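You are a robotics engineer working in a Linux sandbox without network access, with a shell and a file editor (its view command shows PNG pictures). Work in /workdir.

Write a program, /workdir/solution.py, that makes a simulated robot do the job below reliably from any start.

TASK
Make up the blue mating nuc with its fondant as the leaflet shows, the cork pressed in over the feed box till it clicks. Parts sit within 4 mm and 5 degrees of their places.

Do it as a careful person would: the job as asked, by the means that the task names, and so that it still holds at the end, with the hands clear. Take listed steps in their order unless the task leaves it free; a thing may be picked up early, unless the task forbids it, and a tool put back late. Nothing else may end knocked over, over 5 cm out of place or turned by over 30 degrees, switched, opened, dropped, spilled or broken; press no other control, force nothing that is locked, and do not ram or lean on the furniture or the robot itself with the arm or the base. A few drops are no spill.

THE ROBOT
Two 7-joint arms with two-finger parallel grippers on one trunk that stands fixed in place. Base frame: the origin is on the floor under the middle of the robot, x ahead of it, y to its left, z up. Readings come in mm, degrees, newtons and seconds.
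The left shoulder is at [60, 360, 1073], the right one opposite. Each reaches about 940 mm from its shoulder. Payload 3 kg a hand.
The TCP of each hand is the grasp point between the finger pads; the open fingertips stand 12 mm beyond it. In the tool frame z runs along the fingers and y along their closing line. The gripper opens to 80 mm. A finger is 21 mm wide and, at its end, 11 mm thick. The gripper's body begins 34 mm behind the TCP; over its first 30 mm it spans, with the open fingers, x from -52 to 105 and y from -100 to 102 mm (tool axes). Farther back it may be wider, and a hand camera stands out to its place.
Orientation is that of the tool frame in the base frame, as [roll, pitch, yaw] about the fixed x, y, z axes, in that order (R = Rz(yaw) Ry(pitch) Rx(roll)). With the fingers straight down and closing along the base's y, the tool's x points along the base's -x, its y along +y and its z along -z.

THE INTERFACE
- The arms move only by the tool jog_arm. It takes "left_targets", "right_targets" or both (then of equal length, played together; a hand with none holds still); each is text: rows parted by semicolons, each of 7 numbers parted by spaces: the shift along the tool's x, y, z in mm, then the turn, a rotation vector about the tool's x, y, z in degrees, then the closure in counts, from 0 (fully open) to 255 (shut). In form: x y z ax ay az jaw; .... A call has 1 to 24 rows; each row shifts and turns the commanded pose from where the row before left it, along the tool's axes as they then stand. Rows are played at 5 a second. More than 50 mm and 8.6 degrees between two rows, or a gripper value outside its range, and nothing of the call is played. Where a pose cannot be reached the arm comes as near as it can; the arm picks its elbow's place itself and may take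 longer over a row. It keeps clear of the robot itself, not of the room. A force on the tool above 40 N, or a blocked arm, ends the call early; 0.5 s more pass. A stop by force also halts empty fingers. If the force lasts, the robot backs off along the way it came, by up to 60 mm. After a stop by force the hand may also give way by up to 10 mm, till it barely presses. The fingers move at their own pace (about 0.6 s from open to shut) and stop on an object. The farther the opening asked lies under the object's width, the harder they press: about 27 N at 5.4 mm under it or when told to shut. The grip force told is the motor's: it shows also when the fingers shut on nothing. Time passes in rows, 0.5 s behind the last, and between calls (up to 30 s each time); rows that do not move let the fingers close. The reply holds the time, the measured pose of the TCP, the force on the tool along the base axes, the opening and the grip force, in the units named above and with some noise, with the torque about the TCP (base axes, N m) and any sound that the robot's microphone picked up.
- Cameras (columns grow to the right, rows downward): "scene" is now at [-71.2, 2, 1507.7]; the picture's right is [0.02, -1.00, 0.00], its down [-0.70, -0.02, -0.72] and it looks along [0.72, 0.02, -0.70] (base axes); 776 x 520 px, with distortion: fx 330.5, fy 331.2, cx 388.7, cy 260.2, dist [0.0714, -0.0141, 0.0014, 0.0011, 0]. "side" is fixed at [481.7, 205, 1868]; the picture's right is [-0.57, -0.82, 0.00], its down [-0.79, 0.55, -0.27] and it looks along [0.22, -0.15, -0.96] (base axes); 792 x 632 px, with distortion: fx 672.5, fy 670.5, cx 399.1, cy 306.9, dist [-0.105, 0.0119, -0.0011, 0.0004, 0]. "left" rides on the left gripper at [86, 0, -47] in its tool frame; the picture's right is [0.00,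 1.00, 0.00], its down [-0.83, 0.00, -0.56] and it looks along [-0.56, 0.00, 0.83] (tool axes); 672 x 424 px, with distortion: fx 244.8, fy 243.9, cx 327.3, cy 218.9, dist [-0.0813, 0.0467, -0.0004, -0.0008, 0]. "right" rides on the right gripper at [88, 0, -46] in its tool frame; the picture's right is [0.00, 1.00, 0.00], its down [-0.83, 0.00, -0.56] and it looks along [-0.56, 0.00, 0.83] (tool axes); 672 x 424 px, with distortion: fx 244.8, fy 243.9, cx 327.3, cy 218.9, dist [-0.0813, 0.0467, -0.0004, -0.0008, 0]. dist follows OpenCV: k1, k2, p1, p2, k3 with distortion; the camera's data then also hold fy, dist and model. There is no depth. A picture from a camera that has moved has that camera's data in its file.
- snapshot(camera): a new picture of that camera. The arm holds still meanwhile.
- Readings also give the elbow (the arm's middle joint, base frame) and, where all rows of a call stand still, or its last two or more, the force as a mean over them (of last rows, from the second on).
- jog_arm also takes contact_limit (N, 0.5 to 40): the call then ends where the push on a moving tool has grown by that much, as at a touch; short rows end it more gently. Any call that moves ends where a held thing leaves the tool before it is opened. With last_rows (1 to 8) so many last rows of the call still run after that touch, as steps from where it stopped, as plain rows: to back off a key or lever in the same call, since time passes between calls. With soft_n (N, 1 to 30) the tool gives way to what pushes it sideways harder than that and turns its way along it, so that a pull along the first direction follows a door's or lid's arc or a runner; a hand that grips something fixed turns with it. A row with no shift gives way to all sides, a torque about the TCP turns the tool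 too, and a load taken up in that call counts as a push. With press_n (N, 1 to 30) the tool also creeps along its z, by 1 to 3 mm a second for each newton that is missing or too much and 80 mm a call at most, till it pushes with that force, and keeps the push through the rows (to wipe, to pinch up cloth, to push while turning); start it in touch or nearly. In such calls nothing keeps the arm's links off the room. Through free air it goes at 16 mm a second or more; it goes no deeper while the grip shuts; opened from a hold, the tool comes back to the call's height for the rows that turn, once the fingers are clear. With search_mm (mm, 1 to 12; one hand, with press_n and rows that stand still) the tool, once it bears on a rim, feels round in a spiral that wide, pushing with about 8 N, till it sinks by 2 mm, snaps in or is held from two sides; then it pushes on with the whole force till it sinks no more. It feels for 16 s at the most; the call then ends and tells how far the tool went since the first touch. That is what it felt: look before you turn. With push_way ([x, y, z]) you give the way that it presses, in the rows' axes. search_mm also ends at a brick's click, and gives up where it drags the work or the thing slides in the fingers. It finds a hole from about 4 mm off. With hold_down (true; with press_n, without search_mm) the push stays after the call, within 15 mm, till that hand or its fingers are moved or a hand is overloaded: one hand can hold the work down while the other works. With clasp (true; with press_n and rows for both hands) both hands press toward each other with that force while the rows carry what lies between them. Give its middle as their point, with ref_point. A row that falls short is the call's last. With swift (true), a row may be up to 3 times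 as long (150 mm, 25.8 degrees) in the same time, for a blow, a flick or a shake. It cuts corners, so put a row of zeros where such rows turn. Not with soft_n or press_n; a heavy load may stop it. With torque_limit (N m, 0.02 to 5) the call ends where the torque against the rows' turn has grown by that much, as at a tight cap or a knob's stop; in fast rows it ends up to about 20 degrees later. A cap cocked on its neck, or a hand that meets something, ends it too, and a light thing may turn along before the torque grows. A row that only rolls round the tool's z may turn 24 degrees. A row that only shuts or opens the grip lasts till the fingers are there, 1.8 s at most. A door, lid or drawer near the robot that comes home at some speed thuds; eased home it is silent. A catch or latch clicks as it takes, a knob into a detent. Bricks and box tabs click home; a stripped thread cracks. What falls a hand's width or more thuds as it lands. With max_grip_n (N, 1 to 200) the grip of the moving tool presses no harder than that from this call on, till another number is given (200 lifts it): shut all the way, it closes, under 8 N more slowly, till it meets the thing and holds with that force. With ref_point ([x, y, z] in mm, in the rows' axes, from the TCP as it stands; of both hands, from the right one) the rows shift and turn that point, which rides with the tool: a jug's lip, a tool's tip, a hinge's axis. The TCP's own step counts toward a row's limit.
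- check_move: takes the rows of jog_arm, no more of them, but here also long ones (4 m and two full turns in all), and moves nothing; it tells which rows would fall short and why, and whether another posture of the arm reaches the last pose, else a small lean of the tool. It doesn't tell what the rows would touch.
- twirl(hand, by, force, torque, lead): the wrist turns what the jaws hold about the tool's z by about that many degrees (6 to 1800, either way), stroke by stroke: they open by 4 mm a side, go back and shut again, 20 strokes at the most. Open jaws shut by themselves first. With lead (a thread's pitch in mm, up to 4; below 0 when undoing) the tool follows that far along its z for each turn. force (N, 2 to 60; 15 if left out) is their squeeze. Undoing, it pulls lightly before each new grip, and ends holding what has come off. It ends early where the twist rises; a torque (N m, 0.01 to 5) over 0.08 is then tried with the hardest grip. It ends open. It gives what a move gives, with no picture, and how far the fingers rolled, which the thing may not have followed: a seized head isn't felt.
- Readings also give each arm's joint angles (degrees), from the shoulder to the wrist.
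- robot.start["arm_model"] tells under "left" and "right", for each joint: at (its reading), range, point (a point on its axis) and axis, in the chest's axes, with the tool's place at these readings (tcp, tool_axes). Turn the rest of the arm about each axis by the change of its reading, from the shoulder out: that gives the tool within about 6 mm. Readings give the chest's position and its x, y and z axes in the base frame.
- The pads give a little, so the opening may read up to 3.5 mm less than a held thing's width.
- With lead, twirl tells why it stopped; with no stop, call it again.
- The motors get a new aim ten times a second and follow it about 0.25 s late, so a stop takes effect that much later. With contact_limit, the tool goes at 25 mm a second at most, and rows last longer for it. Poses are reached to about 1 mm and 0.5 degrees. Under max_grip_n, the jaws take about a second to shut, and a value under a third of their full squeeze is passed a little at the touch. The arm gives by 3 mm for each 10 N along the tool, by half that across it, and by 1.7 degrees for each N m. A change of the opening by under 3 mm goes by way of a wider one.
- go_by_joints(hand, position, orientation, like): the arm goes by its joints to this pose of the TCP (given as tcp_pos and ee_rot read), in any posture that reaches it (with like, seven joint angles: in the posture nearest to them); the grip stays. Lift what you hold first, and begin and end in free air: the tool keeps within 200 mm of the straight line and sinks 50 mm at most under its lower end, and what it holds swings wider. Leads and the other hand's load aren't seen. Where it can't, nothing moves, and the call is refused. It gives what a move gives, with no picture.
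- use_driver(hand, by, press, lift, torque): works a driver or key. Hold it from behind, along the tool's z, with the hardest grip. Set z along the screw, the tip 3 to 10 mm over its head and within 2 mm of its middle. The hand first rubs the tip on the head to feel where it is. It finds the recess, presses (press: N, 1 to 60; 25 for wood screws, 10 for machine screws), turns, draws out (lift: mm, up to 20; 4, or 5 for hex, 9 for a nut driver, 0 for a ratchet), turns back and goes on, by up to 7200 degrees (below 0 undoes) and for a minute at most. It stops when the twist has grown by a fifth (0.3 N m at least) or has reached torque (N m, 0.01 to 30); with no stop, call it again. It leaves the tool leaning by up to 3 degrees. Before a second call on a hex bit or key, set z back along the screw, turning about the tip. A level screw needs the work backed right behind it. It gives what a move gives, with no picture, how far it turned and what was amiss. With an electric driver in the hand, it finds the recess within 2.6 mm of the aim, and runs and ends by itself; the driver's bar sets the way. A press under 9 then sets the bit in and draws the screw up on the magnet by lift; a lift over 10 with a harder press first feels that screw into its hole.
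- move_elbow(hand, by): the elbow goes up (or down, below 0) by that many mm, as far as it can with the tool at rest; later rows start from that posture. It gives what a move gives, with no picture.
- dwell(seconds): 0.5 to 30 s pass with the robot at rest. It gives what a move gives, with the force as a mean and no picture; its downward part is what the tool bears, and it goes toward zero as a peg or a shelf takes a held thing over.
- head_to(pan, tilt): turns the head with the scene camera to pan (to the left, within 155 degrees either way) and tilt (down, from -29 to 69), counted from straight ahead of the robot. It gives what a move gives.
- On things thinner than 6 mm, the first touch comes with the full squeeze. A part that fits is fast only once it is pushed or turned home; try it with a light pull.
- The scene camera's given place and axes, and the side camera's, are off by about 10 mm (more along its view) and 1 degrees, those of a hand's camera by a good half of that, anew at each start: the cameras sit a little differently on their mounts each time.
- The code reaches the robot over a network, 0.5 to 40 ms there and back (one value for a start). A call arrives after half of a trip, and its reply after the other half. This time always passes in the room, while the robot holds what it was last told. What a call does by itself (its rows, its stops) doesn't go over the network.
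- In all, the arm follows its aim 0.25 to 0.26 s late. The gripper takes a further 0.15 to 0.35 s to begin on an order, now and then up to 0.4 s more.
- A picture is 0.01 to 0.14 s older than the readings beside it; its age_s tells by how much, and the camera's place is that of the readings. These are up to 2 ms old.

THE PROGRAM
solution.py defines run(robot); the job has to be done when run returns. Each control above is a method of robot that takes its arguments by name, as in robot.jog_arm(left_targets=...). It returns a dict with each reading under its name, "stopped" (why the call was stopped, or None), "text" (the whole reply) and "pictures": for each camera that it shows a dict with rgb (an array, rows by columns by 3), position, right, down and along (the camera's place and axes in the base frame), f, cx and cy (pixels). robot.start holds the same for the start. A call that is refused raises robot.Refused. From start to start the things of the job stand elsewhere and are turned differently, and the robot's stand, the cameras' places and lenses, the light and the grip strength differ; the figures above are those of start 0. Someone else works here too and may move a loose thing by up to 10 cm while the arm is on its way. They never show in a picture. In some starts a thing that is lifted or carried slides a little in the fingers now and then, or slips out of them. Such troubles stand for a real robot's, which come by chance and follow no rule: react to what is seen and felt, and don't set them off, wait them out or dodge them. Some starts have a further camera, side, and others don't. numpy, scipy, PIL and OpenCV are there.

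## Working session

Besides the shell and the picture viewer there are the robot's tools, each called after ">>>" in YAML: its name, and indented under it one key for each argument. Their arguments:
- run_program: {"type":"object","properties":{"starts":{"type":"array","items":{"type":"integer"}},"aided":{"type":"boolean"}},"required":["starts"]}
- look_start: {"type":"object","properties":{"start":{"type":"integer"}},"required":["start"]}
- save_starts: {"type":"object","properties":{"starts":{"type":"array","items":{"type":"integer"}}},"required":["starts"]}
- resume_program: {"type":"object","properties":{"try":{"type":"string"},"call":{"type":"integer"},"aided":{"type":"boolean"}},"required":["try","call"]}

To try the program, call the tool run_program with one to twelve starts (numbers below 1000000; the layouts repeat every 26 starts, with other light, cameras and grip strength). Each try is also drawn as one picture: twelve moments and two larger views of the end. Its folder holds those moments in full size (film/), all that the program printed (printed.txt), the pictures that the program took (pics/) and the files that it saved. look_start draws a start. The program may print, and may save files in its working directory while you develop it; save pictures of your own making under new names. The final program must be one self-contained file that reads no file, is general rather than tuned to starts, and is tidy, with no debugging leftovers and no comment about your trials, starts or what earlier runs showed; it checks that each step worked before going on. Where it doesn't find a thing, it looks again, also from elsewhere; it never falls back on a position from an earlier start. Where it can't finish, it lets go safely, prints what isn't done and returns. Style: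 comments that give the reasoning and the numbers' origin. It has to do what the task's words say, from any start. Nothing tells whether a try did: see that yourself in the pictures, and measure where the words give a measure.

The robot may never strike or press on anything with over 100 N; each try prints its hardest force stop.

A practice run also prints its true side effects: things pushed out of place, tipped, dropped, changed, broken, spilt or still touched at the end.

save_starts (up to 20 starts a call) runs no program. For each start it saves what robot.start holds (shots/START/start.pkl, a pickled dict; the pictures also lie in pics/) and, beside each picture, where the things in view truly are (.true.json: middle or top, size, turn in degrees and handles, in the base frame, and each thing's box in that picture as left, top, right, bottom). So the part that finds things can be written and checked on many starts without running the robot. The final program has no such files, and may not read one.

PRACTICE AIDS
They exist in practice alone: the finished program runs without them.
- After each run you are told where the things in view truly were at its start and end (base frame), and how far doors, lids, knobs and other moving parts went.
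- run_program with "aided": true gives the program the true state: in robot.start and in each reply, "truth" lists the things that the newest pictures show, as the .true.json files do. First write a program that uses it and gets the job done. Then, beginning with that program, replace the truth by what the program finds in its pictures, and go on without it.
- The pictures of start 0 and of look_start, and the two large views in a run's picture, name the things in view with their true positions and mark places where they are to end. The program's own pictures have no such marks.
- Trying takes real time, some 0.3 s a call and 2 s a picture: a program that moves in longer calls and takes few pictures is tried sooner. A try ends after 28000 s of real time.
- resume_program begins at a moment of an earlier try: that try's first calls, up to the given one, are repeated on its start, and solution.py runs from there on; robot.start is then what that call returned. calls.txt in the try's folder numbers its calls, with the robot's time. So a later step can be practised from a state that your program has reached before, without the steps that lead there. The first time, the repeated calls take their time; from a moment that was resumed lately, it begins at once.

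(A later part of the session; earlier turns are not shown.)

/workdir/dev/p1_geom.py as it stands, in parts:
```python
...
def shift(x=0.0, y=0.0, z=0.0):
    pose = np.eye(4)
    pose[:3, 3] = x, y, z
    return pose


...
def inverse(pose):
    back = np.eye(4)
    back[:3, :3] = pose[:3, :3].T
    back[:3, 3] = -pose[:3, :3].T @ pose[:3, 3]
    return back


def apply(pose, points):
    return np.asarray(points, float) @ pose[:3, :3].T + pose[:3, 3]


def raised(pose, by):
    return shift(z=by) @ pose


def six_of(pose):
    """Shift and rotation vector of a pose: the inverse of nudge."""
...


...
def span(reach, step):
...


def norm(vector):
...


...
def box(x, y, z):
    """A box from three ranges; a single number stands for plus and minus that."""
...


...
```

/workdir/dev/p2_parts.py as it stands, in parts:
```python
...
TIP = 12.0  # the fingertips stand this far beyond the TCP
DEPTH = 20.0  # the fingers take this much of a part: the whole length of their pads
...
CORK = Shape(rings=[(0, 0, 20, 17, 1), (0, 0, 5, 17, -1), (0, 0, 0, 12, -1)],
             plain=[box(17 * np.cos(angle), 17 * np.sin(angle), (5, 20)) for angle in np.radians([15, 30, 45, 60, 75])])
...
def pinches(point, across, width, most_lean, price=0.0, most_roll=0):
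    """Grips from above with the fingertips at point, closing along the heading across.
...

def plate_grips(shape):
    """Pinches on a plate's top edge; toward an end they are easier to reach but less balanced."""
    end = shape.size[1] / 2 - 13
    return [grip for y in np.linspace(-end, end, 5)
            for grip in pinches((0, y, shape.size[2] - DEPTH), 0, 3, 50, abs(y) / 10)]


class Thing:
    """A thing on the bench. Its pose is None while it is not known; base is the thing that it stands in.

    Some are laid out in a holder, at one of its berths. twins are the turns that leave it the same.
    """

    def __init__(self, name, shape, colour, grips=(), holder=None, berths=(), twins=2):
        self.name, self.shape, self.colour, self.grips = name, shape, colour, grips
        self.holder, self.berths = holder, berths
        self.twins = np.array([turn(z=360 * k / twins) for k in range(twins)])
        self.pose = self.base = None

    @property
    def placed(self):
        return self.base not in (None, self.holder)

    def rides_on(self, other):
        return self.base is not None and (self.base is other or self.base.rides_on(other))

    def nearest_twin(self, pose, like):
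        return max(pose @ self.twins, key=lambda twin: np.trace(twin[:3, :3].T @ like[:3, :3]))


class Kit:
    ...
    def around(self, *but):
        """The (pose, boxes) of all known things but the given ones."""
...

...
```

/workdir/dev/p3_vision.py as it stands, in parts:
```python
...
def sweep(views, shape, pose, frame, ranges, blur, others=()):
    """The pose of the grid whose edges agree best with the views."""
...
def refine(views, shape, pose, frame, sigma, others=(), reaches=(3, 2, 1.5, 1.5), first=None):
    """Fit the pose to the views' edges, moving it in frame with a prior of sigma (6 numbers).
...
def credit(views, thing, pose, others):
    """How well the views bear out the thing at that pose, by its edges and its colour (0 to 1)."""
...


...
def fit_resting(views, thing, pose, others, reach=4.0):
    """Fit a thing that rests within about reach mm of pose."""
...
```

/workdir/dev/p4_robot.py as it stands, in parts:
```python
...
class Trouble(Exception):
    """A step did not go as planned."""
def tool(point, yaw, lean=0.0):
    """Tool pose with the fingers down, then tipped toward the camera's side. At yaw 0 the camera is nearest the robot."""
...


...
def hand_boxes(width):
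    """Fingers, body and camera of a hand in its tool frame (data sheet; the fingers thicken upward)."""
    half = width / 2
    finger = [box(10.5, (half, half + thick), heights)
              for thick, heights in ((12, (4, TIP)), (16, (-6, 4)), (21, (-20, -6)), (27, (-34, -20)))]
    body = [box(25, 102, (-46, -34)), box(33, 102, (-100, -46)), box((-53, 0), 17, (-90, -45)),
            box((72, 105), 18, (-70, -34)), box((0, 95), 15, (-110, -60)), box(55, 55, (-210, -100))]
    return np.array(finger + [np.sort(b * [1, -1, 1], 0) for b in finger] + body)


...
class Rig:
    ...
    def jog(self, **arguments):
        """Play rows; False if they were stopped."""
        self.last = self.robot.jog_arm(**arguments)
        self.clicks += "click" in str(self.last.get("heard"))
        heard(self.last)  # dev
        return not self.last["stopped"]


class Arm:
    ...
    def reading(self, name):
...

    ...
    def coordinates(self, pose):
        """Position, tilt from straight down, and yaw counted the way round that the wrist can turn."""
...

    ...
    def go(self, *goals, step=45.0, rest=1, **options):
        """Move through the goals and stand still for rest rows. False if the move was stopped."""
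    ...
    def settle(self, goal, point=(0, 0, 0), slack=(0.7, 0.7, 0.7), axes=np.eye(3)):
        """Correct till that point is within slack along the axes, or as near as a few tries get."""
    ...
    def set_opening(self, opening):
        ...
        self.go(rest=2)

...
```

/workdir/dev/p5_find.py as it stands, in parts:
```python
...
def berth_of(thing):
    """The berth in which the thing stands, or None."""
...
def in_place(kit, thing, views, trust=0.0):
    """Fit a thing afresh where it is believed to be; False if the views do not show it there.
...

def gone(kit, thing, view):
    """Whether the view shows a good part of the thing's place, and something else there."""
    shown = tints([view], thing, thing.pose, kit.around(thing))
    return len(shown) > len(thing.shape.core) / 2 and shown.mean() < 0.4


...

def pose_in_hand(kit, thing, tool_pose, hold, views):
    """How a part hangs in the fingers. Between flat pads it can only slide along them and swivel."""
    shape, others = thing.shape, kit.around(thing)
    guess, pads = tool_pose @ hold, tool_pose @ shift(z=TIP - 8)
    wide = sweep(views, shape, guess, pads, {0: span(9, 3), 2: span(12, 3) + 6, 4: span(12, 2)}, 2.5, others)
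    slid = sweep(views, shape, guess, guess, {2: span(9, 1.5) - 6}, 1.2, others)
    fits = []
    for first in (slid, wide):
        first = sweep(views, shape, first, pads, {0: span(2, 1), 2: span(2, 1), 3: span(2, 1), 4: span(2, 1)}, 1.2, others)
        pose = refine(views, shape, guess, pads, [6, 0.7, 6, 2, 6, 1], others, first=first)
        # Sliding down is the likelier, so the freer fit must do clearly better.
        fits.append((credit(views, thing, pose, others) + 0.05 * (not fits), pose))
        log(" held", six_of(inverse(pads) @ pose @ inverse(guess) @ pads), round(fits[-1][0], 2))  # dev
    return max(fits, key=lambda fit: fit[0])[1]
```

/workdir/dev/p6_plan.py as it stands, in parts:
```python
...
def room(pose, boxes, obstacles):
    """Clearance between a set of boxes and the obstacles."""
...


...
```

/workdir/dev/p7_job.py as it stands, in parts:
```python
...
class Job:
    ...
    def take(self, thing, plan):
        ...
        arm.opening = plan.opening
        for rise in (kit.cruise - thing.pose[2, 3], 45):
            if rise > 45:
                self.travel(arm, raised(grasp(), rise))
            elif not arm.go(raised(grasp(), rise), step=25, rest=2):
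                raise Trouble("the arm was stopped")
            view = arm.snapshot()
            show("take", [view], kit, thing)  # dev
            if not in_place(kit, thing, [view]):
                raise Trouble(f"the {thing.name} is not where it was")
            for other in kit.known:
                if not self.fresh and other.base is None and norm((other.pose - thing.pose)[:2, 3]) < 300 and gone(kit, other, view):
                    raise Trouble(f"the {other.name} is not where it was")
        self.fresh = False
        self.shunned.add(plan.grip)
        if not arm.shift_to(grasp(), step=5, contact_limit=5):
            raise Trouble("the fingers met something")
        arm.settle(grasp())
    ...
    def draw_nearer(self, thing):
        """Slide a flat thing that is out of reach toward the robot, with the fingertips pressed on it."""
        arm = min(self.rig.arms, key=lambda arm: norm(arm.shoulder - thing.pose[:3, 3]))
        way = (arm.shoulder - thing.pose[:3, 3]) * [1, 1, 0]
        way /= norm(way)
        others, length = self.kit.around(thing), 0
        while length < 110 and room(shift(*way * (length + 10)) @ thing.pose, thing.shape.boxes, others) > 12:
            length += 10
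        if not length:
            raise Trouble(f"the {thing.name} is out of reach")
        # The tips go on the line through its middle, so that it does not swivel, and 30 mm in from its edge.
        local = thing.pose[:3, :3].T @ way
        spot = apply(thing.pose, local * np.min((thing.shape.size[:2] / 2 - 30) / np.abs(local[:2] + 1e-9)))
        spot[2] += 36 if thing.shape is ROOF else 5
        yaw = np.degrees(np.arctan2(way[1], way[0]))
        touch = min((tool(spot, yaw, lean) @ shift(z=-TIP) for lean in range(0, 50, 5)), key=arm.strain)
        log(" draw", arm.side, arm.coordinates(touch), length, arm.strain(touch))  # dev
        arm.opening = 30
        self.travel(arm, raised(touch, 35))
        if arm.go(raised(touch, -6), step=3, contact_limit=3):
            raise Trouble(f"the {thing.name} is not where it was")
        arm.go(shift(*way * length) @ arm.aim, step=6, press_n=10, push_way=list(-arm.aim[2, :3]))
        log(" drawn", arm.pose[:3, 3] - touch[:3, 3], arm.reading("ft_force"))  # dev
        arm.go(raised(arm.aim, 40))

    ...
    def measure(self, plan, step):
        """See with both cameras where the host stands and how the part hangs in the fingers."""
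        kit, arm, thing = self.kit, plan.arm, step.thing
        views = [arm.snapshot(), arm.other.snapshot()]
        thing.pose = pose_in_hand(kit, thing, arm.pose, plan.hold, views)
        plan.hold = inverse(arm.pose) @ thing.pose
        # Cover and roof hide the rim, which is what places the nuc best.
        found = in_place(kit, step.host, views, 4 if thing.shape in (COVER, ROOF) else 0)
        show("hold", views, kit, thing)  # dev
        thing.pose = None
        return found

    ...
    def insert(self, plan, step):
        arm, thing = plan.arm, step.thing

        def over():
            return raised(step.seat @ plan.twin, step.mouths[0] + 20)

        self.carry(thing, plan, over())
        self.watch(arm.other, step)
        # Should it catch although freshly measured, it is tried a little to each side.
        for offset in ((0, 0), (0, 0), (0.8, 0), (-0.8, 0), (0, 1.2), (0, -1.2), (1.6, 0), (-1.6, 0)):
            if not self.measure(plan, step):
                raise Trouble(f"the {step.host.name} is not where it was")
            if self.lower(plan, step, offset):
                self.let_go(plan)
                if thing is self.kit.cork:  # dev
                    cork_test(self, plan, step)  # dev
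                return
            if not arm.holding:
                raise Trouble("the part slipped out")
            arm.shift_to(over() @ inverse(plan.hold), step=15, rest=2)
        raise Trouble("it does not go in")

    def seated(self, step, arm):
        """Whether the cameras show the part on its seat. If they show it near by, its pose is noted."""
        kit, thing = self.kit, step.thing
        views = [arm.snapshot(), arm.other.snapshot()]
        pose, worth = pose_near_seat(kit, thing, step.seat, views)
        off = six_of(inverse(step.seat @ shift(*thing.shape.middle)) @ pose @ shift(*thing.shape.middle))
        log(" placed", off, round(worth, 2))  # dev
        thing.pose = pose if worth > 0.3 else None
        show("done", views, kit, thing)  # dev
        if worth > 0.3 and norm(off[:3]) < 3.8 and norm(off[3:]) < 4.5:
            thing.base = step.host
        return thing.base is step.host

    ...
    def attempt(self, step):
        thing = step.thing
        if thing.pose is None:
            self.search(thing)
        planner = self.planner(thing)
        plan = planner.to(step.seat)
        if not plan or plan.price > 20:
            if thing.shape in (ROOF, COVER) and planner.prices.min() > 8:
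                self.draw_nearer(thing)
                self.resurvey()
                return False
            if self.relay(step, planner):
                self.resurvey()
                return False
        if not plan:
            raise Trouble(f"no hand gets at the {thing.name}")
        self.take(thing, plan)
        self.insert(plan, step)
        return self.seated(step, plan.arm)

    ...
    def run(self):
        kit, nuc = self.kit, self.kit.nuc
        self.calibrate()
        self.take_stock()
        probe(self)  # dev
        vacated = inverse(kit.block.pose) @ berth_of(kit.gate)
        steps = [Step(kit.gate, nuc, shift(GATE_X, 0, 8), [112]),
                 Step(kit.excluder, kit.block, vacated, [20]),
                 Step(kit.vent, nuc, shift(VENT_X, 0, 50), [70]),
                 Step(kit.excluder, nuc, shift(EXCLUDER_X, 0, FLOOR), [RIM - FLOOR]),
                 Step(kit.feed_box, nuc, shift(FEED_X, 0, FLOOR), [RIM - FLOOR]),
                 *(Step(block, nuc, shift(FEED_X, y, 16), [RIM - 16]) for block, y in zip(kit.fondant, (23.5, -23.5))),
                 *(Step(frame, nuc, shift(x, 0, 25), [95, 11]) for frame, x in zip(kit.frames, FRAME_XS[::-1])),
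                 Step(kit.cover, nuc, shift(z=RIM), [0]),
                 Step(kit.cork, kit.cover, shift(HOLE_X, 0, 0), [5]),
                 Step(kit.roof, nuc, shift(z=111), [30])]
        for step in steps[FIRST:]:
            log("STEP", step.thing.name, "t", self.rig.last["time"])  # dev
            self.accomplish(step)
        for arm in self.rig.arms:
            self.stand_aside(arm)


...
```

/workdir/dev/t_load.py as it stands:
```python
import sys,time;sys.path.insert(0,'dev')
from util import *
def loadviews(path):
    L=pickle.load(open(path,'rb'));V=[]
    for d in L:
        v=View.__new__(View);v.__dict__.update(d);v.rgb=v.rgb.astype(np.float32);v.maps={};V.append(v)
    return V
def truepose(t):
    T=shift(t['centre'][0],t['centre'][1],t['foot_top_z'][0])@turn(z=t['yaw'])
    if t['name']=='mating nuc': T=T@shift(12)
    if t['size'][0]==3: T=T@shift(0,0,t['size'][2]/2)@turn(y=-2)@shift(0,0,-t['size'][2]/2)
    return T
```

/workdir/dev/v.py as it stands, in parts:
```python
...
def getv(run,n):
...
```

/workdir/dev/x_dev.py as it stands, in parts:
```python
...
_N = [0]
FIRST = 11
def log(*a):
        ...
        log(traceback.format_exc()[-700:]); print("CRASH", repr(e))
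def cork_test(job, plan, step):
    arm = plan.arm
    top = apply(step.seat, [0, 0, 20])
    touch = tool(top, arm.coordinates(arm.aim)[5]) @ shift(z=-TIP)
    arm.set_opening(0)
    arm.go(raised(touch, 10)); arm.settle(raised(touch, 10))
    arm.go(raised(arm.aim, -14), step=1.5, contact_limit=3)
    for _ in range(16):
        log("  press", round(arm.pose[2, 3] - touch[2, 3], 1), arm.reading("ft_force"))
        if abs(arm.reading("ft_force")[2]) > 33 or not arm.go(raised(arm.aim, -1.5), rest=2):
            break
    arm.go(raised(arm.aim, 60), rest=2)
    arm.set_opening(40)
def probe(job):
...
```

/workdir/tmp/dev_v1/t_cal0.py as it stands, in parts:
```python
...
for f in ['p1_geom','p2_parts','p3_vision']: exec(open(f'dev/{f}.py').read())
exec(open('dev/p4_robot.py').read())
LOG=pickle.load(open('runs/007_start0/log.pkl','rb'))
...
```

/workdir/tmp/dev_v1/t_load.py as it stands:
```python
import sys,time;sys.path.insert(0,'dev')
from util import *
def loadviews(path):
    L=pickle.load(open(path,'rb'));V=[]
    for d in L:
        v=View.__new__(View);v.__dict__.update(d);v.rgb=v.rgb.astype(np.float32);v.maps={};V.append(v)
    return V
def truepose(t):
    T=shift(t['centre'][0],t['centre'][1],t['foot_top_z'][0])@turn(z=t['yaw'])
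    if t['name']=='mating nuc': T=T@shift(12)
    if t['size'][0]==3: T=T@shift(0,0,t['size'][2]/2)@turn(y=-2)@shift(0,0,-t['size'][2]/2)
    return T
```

View /workdir/tmp/a.png

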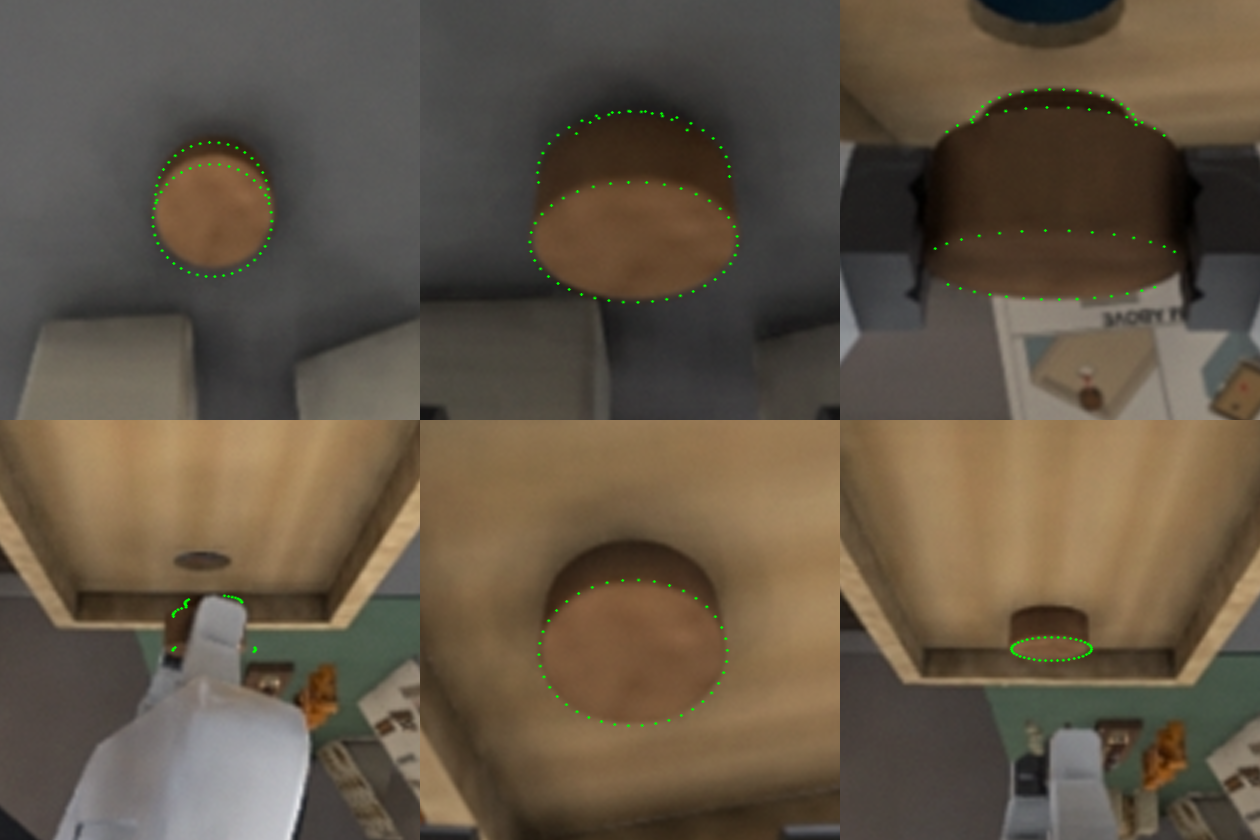

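```bash
cd /workdir; export OMP_NUM_THREADS=1; python3 - <<'E'
s=open('dev/p4_robot.py').read()
old=s[s.index('    body = [box(25, 102'):s.index('    return np.array(finger +')]
new='''    body = [box(25, 102, (-46, -34)), box((-43, 38), 72, (-46, -38)), box(33, 102, (-46, -38)),
            box((-53, 49), 72, (-100, -45)), box(41, 102, (-100, -45)),
            box((72, 105), 18, (-70, -44)), box((0, 95), 15, (-110, -60)), box(55, 55, (-210, -100))]
'''
s=s.replace(old,new)
s=s.replace('''self.clicks += "click" in str(self.last.get("heard"))''','''self.clicks += any(sound in str(self.last.get("heard")) for sound in ("click", "snap"))''')
open('dev/p4_robot.py','w').write(s)
E
cat dev/t_plan.py; (python3 dev/t_plan.py 0 1 2 3 4 5 6 7 8 9 10 11 12 > tmp/p1.txt & python3 dev/t_plan.py 13 14 15 16 17 18 19 20 21 22 23 24 25 > tmp/p2.txt; wait); cat tmp/p1.txt tmp/p2.txt | cut -c1-260
```

```text
exec(open('dev/t_load.py').read())
for f in ['p1_geom','p2_parts','p3_vision','p4_robot','p5_find','p6_plan']: exec(open(f'dev/{f}.py').read())
def truekit(s):
    kit=Kit();T=truth(s);used=[]
    for th in kit.things:
        for i,t in enumerate(T):
            if (t['name']=='mating nuc' if th is kit.nuc else th.name in t['name']) and i not in used: th.pose=truepose(t);used.append(i);break
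    kit.block.pose=upright(kit.excluder.pose)@shift(0,0,-6)
    if kit.stand.pose is None: kit.stand.pose=shift(*np.mean([f.pose[:3,3] for f in kit.frames],0))@turn(z=heading(kit.frames[0].pose))@shift(z=-24)
    return kit
class Rb: pass
if __name__=='__main__':
  for s in map(int,sys.argv[1:]):
    rb=Rb();rb.start=pickle.load(open(f'shots/{s}/start.pkl','rb'));g=Rig(rb);kit=truekit(s);N=kit.nuc.pose;out=[];t0=time.time()
    seq=[(kit.gate,N@shift(GATE_X,0,8)),(kit.excluder,kit.block.pose@shift(-55,0,6)),(kit.vent,N@shift(VENT_X,0,50)),(kit.excluder,N@shift(EXCLUDER_X,0,12)),(kit.feed_box,N@shift(FEED_X,0,12))]
    seq+=[(f,N@shift(FEED_X,y,16)) for f,y in zip(kit.fondant,(23.5,-23.5))]+[(f,N@shift(x,0,25)) for f,x in zip(kit.frames,FRAME_XS)]
    seq+=[(kit.cover,N@shift(z=120)),(kit.cork,N@shift(70,0,120)),(kit.roof,N@shift(z=111))]
    for th,seat in seq:
        if os.environ.get('LAST') and th not in (kit.cover,kit.roof): th.pose=seat; continue
        p=Planner(g.arms,kit,th,upright(th.pose)).to(seat)
        if p:
            c=p.arm.coordinates(upright(th.pose)@p.grip.take)
            out.append('%s %s%d,%d/%.0f'%(th.name.split()[0][:4],p.arm.side[0].upper(),round(c[4]),round(c[3]),p.price)+(str(apply(p.grip.take,[0,0,TIP]).round().astype(int)) if th in (kit.cover,kit.roof) else ''))
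        else: out.append(th.name.upper()+'!!!')
        th.pose=seat
    print(s,'%.0fs'%(time.time()-t0),' '.join(out))
0 15s entr L15,0/5 quee L25,0/2 vent R25,0/9 quee L15,0/2 feed R0,0/8 fond R0,0/10 fond R0,0/10 comb L0,0/6 comb L0,0/6 comb L0,0/6 comb L0,0/4 inne R0,0/1[ 0 66  7] cork R-25,0/3 roof L0,5/6[ 0  0 41]
1 11s entr L15,0/5 quee L20,0/2 vent L25,0/11 quee L15,0/2 feed R0,0/7 fond R-10,0/11 fond R0,0/10 comb L0,0/6 comb L0,0/6 comb L0,0/6 comb L0,0/4 inne R0,-5/2[  0 -66   7] cork R0,0/0 roof L-5,5/6[ 0  0 41]
2 13s entr R25,0/10 quee R-25,0/6 vent R-40,0/11 quee R30,0/5 feed R0,0/9 fond R0,0/10 fond R0,0/10 comb L0,0/6 comb L0,0/6 comb L0,0/6 comb L0,0/4 inne R0,0/0[  0 -66   7] cork R0,0/0 roof L0,0/3[ 0  0 38]
3 8s entr L25,0/8 quee R25,0/7 vent R15,0/7 quee L25,0/3 feed R0,0/8 fond R0,0/10 fond R0,0/10 comb L0,0/6 comb L0,0/6 comb L0,0/6 comb L-5,0/5 inne R0,0/2[-40  66   7] cork R0,0/0 roof L-5,0/2[ 0  0 38]
4 13s entr L-10,0/3 quee L15,0/2 vent L25,0/8 quee L10,0/1 feed R0,0/8 fond R0,0/10 fond R0,0/10 comb L0,0/6 comb L0,0/6 comb L0,0/6 comb L0,0/4 inne R-5,5/12[ 0 66  7] cork R0,0/0 roof L0,10/9[ 0  0 44]
5 17s entr R-30,0/11 quee R30,0/6 vent R-30,0/10 quee R30,0/5 feed R0,0/7 fond R0,0/10 fond R-20,0/13 comb L0,0/6 comb L0,0/6 comb L0,0/6 comb L0,0/4 inne R0,0/0[  0 -66   7] cork R0,0/0 roof L-10,0/7[ 0  0 41]
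6 9s entr R15,0/5 quee R15,0/2 vent R5,0/4 quee R15,0/2 feed R0,0/10 fond R0,0/10 fond R0,0/10 comb L0,0/6 comb L0,0/6 comb L0,0/6 comb L0,0/4 inne R0,0/1[ 0 66  7] cork R0,0/0 ROOF!!!
7 11s entr L25,0/10 quee R25,0/6 vent R-35,0/10 quee L30,0/4 feed R0,0/10 fond R0,0/10 fond R0,0/10 comb L0,0/6 comb L0,0/6 comb L0,0/6 comb L0,0/4 inne R0,0/0[  0 -66   7] cork R0,0/0 roof L0,5/6[ 0  0 41]
8 12s entr R15,0/5 quee R20,0/3 vent R10,0/6 quee R20,0/2 feed R0,0/7 fond R0,0/10 fond R-25,0/14 comb L0,0/6 comb R0,0/7 comb R0,0/6 comb R0,0/4 inne R0,0/4[-118    0    7] cork R0,0/0 roof L-20,0/7[ 0  0 41]
9 14s entr L-10,0/3 quee L15,0/2 vent L15,0/9 quee L-10,0/1 feed L0,0/7 fond R0,0/10 fond R0,0/10 comb L0,0/6 comb L0,0/6 comb L0,0/6 comb L0,0/4 inne R0,0/0[  0 -66   7] cork R-30,0/4 roof L0,5/4[ 0  0 41]
10 13s entr L20,0/6 quee L30,0/6 vent R-40,0/18 quee L20,0/2 feed R0,0/7 fond R0,0/10 fond R0,0/10 comb L0,0/6 comb L0,0/6 comb L0,0/6 comb L0,0/4 inne R0,0/0[  0 -66   7] cork R0,0/0 roof L0,5/4[ 0  0 41]
11 9s entr R15,0/5 quee R15,0/2 vent R0,0/3 quee R15,0/2 feed R0,0/10 fond R0,0/10 fond R0,0/10 comb L0,0/6 comb L0,0/6 comb L0,0/6 comb L0,0/4 inne R0,0/4[-118    0    7] cork R0,0/0 roof L-5,0/4[ 0  0 38]
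12 10s entr L5,0/3 quee L15,0/2 vent R15,0/6 quee L-5,0/1 feed R0,0/8 fond R0,0/10 fond R0,0/10 comb L0,0/6 comb L0,0/6 comb L0,0/6 comb L0,0/4 inne R0,-5/2[  0 -66   7] cork R-5,0/1 roof L0,5/7[ 0  0 41]
13 15s entr L15,0/5 quee L20,0/3 vent R15,0/13 quee L15,0/2 feed R0,0/7 fond R0,0/10 fond R0,0/10 comb L0,0/6 comb L0,0/6 comb L0,0/6 comb L0,0/4 inne R0,0/0[  0 -66   7] cork R0,0/0 roof L0,5/6[ 0  0 41]
14 14s entr L-30,0/11 quee R30,0/6 vent R5,0/4 quee L-30,0/6 feed R0,0/7 fond R0,0/10 fond R0,0/10 comb L0,0/6 comb L0,0/6 comb L0,0/6 comb L0,0/4 inne R0,0/0[  0 -66   7] cork R0,0/0 roof L5,0/4[ 0  0 38]
15 15s entr L-10,0/4 quee L20,0/2 vent L30,0/10 quee L10,0/1 feed R0,0/9 fond R0,0/10 fond R0,0/10 comb L0,0/6 comb L0,0/6 comb L0,0/6 comb L0,0/4 inne R0,0/0[  0 -66   7] cork R0,0/0 roof L0,5/3[ 0  0 41]
16 13s entr L15,0/5 quee L25,0/2 vent R30,0/9 quee L15,0/2 feed R0,0/7 fond R0,0/10 fond R0,0/10 comb L0,0/6 comb L0,0/6 comb L0,0/6 comb L0,0/4 inne R0,0/0[  0 -66   7] cork R0,0/0 roof L0,0/4[ 0  0 38]
17 16s entr L15,0/5 quee L15,0/3 vent R10,0/13 quee L15,0/2 feed R0,0/8 fond R0,0/10 fond R0,0/10 comb L0,0/6 comb L0,0/6 comb L0,0/6 comb L0,0/4 inne R0,0/0[  0 -66   7] cork R0,0/0 roof L0,0/2[ 0  0 38]
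18 12s entr L-30,0/10 quee L-30,0/7 VENT SCREEN!!! quee L-30,0/5 feed R0,0/8 fond R0,0/10 fond R0,0/10 comb L0,0/6 comb L0,0/6 comb L0,0/6 comb L0,0/4 inne R0,0/0[  0 -66   7] cork R0,0/0 roof L0,5/5[ 0  0 41]
19 12s entr L15,0/6 quee L25,0/3 vent R15,0/7 quee L20,0/2 feed R0,0/8 fond R0,0/10 fond R0,0/10 comb L0,0/6 comb L0,0/6 comb L0,0/6 comb L0,0/4 inne R0,0/0[  0 -66   7] cork R0,0/0 roof L-5,0/5[ 0  0 38]
20 11s entr L15,0/5 quee L20,0/8 vent R25,0/13 quee L15,0/2 feed R0,0/7 fond R0,0/10 fond R0,0/10 comb L0,0/6 comb L0,0/6 comb L0,0/6 comb L0,0/4 inne R0,0/0[  0 -66   7] cork R0,0/0 roof L0,5/5[ 0  0 41]
21 13s entr L20,0/6 quee L25,0/7 vent R-35,0/12 quee L20,0/3 feed R0,0/7 fond R0,0/10 fond R0,0/10 comb L0,0/6 comb L0,0/6 comb L0,0/6 comb L0,0/4 inne R0,0/0[  0 -66   7] cork R0,0/0 roof L0,0/5[ 0  0 38]
22 13s entr L-5,0/3 quee L-10,0/1 vent L15,0/6 quee L-5,0/1 feed L0,0/9 fond R0,0/10 fond R0,0/10 comb L0,0/6 comb L0,0/6 comb L0,0/6 comb L0,0/4 inne R-5,0/5[40 66  7] cork R0,0/0 ROOF!!!
23 11s entr L25,0/10 quee R30,0/6 vent R10,0/5 quee L30,0/4 feed R0,0/7 fond R0,0/10 fond R0,0/10 comb L0,0/6 comb L0,0/6 comb L0,0/6 comb L0,0/4 inne R0,0/1[ 0 66  7] cork R0,0/0 roof L-5,0/6[ 0  0 38]
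24 12s entr L-5,0/3 quee L-10,0/1 vent L10,0/6 quee L-5,0/0 feed L0,0/9 fond L0,0/10 fond R0,0/10 comb L0,0/6 comb L0,0/6 comb L0,0/6 comb L0,0/4 INNER COVER!!! cork R0,0/0 roof L0,5/8[ 0  0 41]
25 13s entr L20,0/6 quee L30,0/6 vent R-40,0/13 quee L20,0/2 feed R0,0/7 fond R0,0/10 fond R0,0/10 comb L0,0/6 comb L0,0/6 comb L0,0/6 comb L0,0/4 inne R0,0/0[  0 -66   7] cork R0,0/0 roof L0,0/0[ 0  0 38]
```

```bash
cd /workdir; export OMP_NUM_THREADS=1; python3 - <<'E'
s=open('dev/p2_parts.py').read()
old=s[s.index('def plate_grips'):s.index('class Thing')]
new='''def plate_grips(shape):
    """Pinches on a plate's top edge; shallow ones, or toward an end, are easier to reach but less sure."""
    end = shape.size[1] / 2 - 13
    return [grip for y in np.linspace(-end, end, 5) for less in (0, 7)
            for grip in pinches((0, y, shape.size[2] - DEPTH + less), 0, 3, 50, abs(y) / 10 + less)]


'''
s=s.replace(old,new)
open('dev/p2_parts.py','w').write(s)

s=open('dev/p5_find.py').read()
s=s.replace('''def gone(kit, thing, view):''','''def shifted(kit, thing, view):
    """Whether the thing fits better somewhere along its own sides, where most of its edges would still line up."""
    others = kit.around(thing, thing.holder)
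    for axis in (0, 1):
        pose = sweep([view], thing.shape, thing.pose, thing.pose, {axis: span(110, 2)}, 1.5, others)
        if norm((pose - thing.pose)[:3, 3]) > 6:
            worths = [credit([view], thing, p, others) for p in (thing.pose, fit_resting([view], thing, pose, others))]
            log("  shifted?", thing.name, six_of(inverse(thing.pose) @ pose)[:2], np.round(100 * np.array(worths)))  # dev
            if worths[1] > worths[0]:
                return True
    return False


def gone(kit, thing, view):''')
old=s[s.index('def pose_in_hand'):]
new='''def pose_in_hand(kit, thing, tool_pose, hold, views):
    """How a part hangs in the fingers, and the credit of that pose. Between flat pads it can only slide and swivel."""
    shape, others = thing.shape, kit.around(thing)
    guess, pads = tool_pose @ hold, tool_pose @ shift(z=TIP - 8)
    slid = sweep(views, shape, guess, guess, {2: span(9, 1.5) - 6}, 1.2, others)
    if shape is CORK:
        # Its round edges tell too little for more than the slide downward.
        pose = refine(views, shape, guess, guess, [0.2, 0.2, 6, 0, 0, 0], others, first=slid)
        log(" held", six_of(inverse(guess) @ pose), round(credit(views, thing, pose, others), 2))  # dev
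        return pose, credit(views, thing, pose, others)
    wide = sweep(views, shape, guess, pads, {0: span(9, 3), 2: span(12, 3) + 6, 4: span(12, 2)}, 2.5, others)
    fits = []
    for first in (slid, wide):
        first = sweep(views, shape, first, pads, {0: span(2, 1), 2: span(2, 1), 3: span(2, 1), 4: span(2, 1)}, 1.2, others)
        pose = refine(views, shape, guess, pads, [6, 0.7, 6, 2, 6, 1], others, first=first)
        fits.append((pose, credit(views, thing, pose, others)))
    # Sliding down is the likelier, so the freer fit must do clearly better.
    pose, worth = max(fits, key=lambda fit: fit[1] + 0.05 * (fit is fits[0]))
    log(" held", six_of(inverse(pads) @ pose @ inverse(guess) @ pads), round(worth, 2))  # dev
    return pose, worth
'''
s=s.replace(old,new)
open('dev/p5_find.py','w').write(s)

s=open('dev/p7_job.py').read()
s=s.replace('''            if not in_place(kit, thing, [view]):
                raise''','''            if not in_place(kit, thing, [view]) or shifted(kit, thing, view):
                raise''')
s=s.replace("thing.pose = pose_in_hand(kit, thing, arm.pose, plan.hold, views)","thing.pose, worth = pose_in_hand(kit, thing, arm.pose, plan.hold, views)")
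s=s.replace('''                if thing is self.kit.cork:  # dev
                    cork_test(self, plan, step)  # dev
''','')
s=s.replace('''    def seated(self, step, arm):''','''    def press(self, arm, step):
        """Push the cork home with the shut fingertips; False unless it is heard to click."""
        top = apply(step.seat, [0, 0, CORK.size[2]])
        touch = tool(top, arm.coordinates(arm.aim)[5]) @ shift(z=-TIP)
        arm.set_opening(0)
        arm.go(raised(touch, 10))
        arm.settle(raised(touch, 10))
        arm.go(raised(arm.aim, -14), step=1.5, contact_limit=3)
        # The arm gives 3 mm for each 10 N, so each step adds about 5 N.
        while arm.reading("ft_force")[2] < 15 + 15 * (not self.rig.clicks) and arm.aim[2, 3] > touch[2, 3] - 18:
            if not arm.go(raised(arm.aim, -2), rest=2):
                break
        log("  pressed", round(arm.pose[2, 3] - touch[2, 3], 1), arm.reading("ft_force"), self.rig.clicks)  # dev
        arm.go(raised(touch, 60), step=20, rest=2)
        arm.set_opening(40)
        return self.rig.clicks > 0

    def seated(self, step, arm):''')
s=s.replace('''        self.insert(plan, step)
        return self.seated''','''        self.rig.clicks = 0
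        self.insert(plan, step)
        if thing is self.kit.cork:
            self.press(plan.arm, step)
        return self.seated''')
s=s.replace("        probe(self)  # dev\n","")
s=s.replace('''        others, length = self.kit.around(thing), 0
        while length < 110 and room(shift(*way * (length + 10)) @ thing.pose, thing.shape.boxes, others) > 12:
            length += 10
        if not length:
            raise Trouble(f"the {thing.name} is out of reach")
''','')
s=s.replace('''        log(" draw", arm.side''','''        others, length = self.kit.around(thing), 0
        while length < 110 and min(room(shift(*way * (length + 10)) @ pose, boxes, others) for pose, boxes
                                   in ((thing.pose, thing.shape.boxes), (touch, hand_boxes(30)))) > 10:
            length += 10
        if not length:
            raise Trouble(f"the {thing.name} is out of reach")
        log(" draw", arm.side''')
open('dev/p7_job.py','w').write(s)
s=open('dev/x_dev.py').read()
s=s[:s.index('def cork_test')].replace('FIRST = 11','FIRST = 0')
open('dev/x_dev.py','w').write(s)
E
dev/b.sh; python3 dev/t_plan.py 18 10 | cut -c1-120
cat > tmp/t_sh.py <<'E'
exec(open('dev/v.py').read().split("if __name__")[0])
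log=lambda *a: print('   ',*a) if 'shifted' in a[0] else None
for f in sorted(glob.glob('runs/01[13]_*/v*_take.pkl')):
    r,n=f.split('/')[1],f.split('/')[2][1:].split('_')[0]
    V,kit,th=getv(r,n)
    for held in kit.known:
        if berth_of(held) is not None: held.base=held.holder
    ok=in_place(kit,th,V); sh=ok and shifted(kit,th,V[0])
    if not ok or sh: print(r,n,th.name,ok,sh)
E
python3 tmp/t_sh.py
```

```text
18 11s entr L-30,0/10 quee L-30,0/7 vent L25,0/19 quee L-30,0/5 feed R0,0/8 fond R0,0/10 fond R0,0/10 comb L0,0/6 comb L
10 11s entr L20,0/6 quee L30,0/6 vent R-40,0/18 quee L20,0/2 feed R0,0/7 fond R0,0/10 fond R0,0/10 comb L0,0/6 comb L0,0
      shifted? comb frame [-90.   0.] [100.   0.]
      shifted? inner cover [-68.  -0.] [66. 92.]
013_start74 003 inner cover True True
013_start76 003 inner cover False False
```

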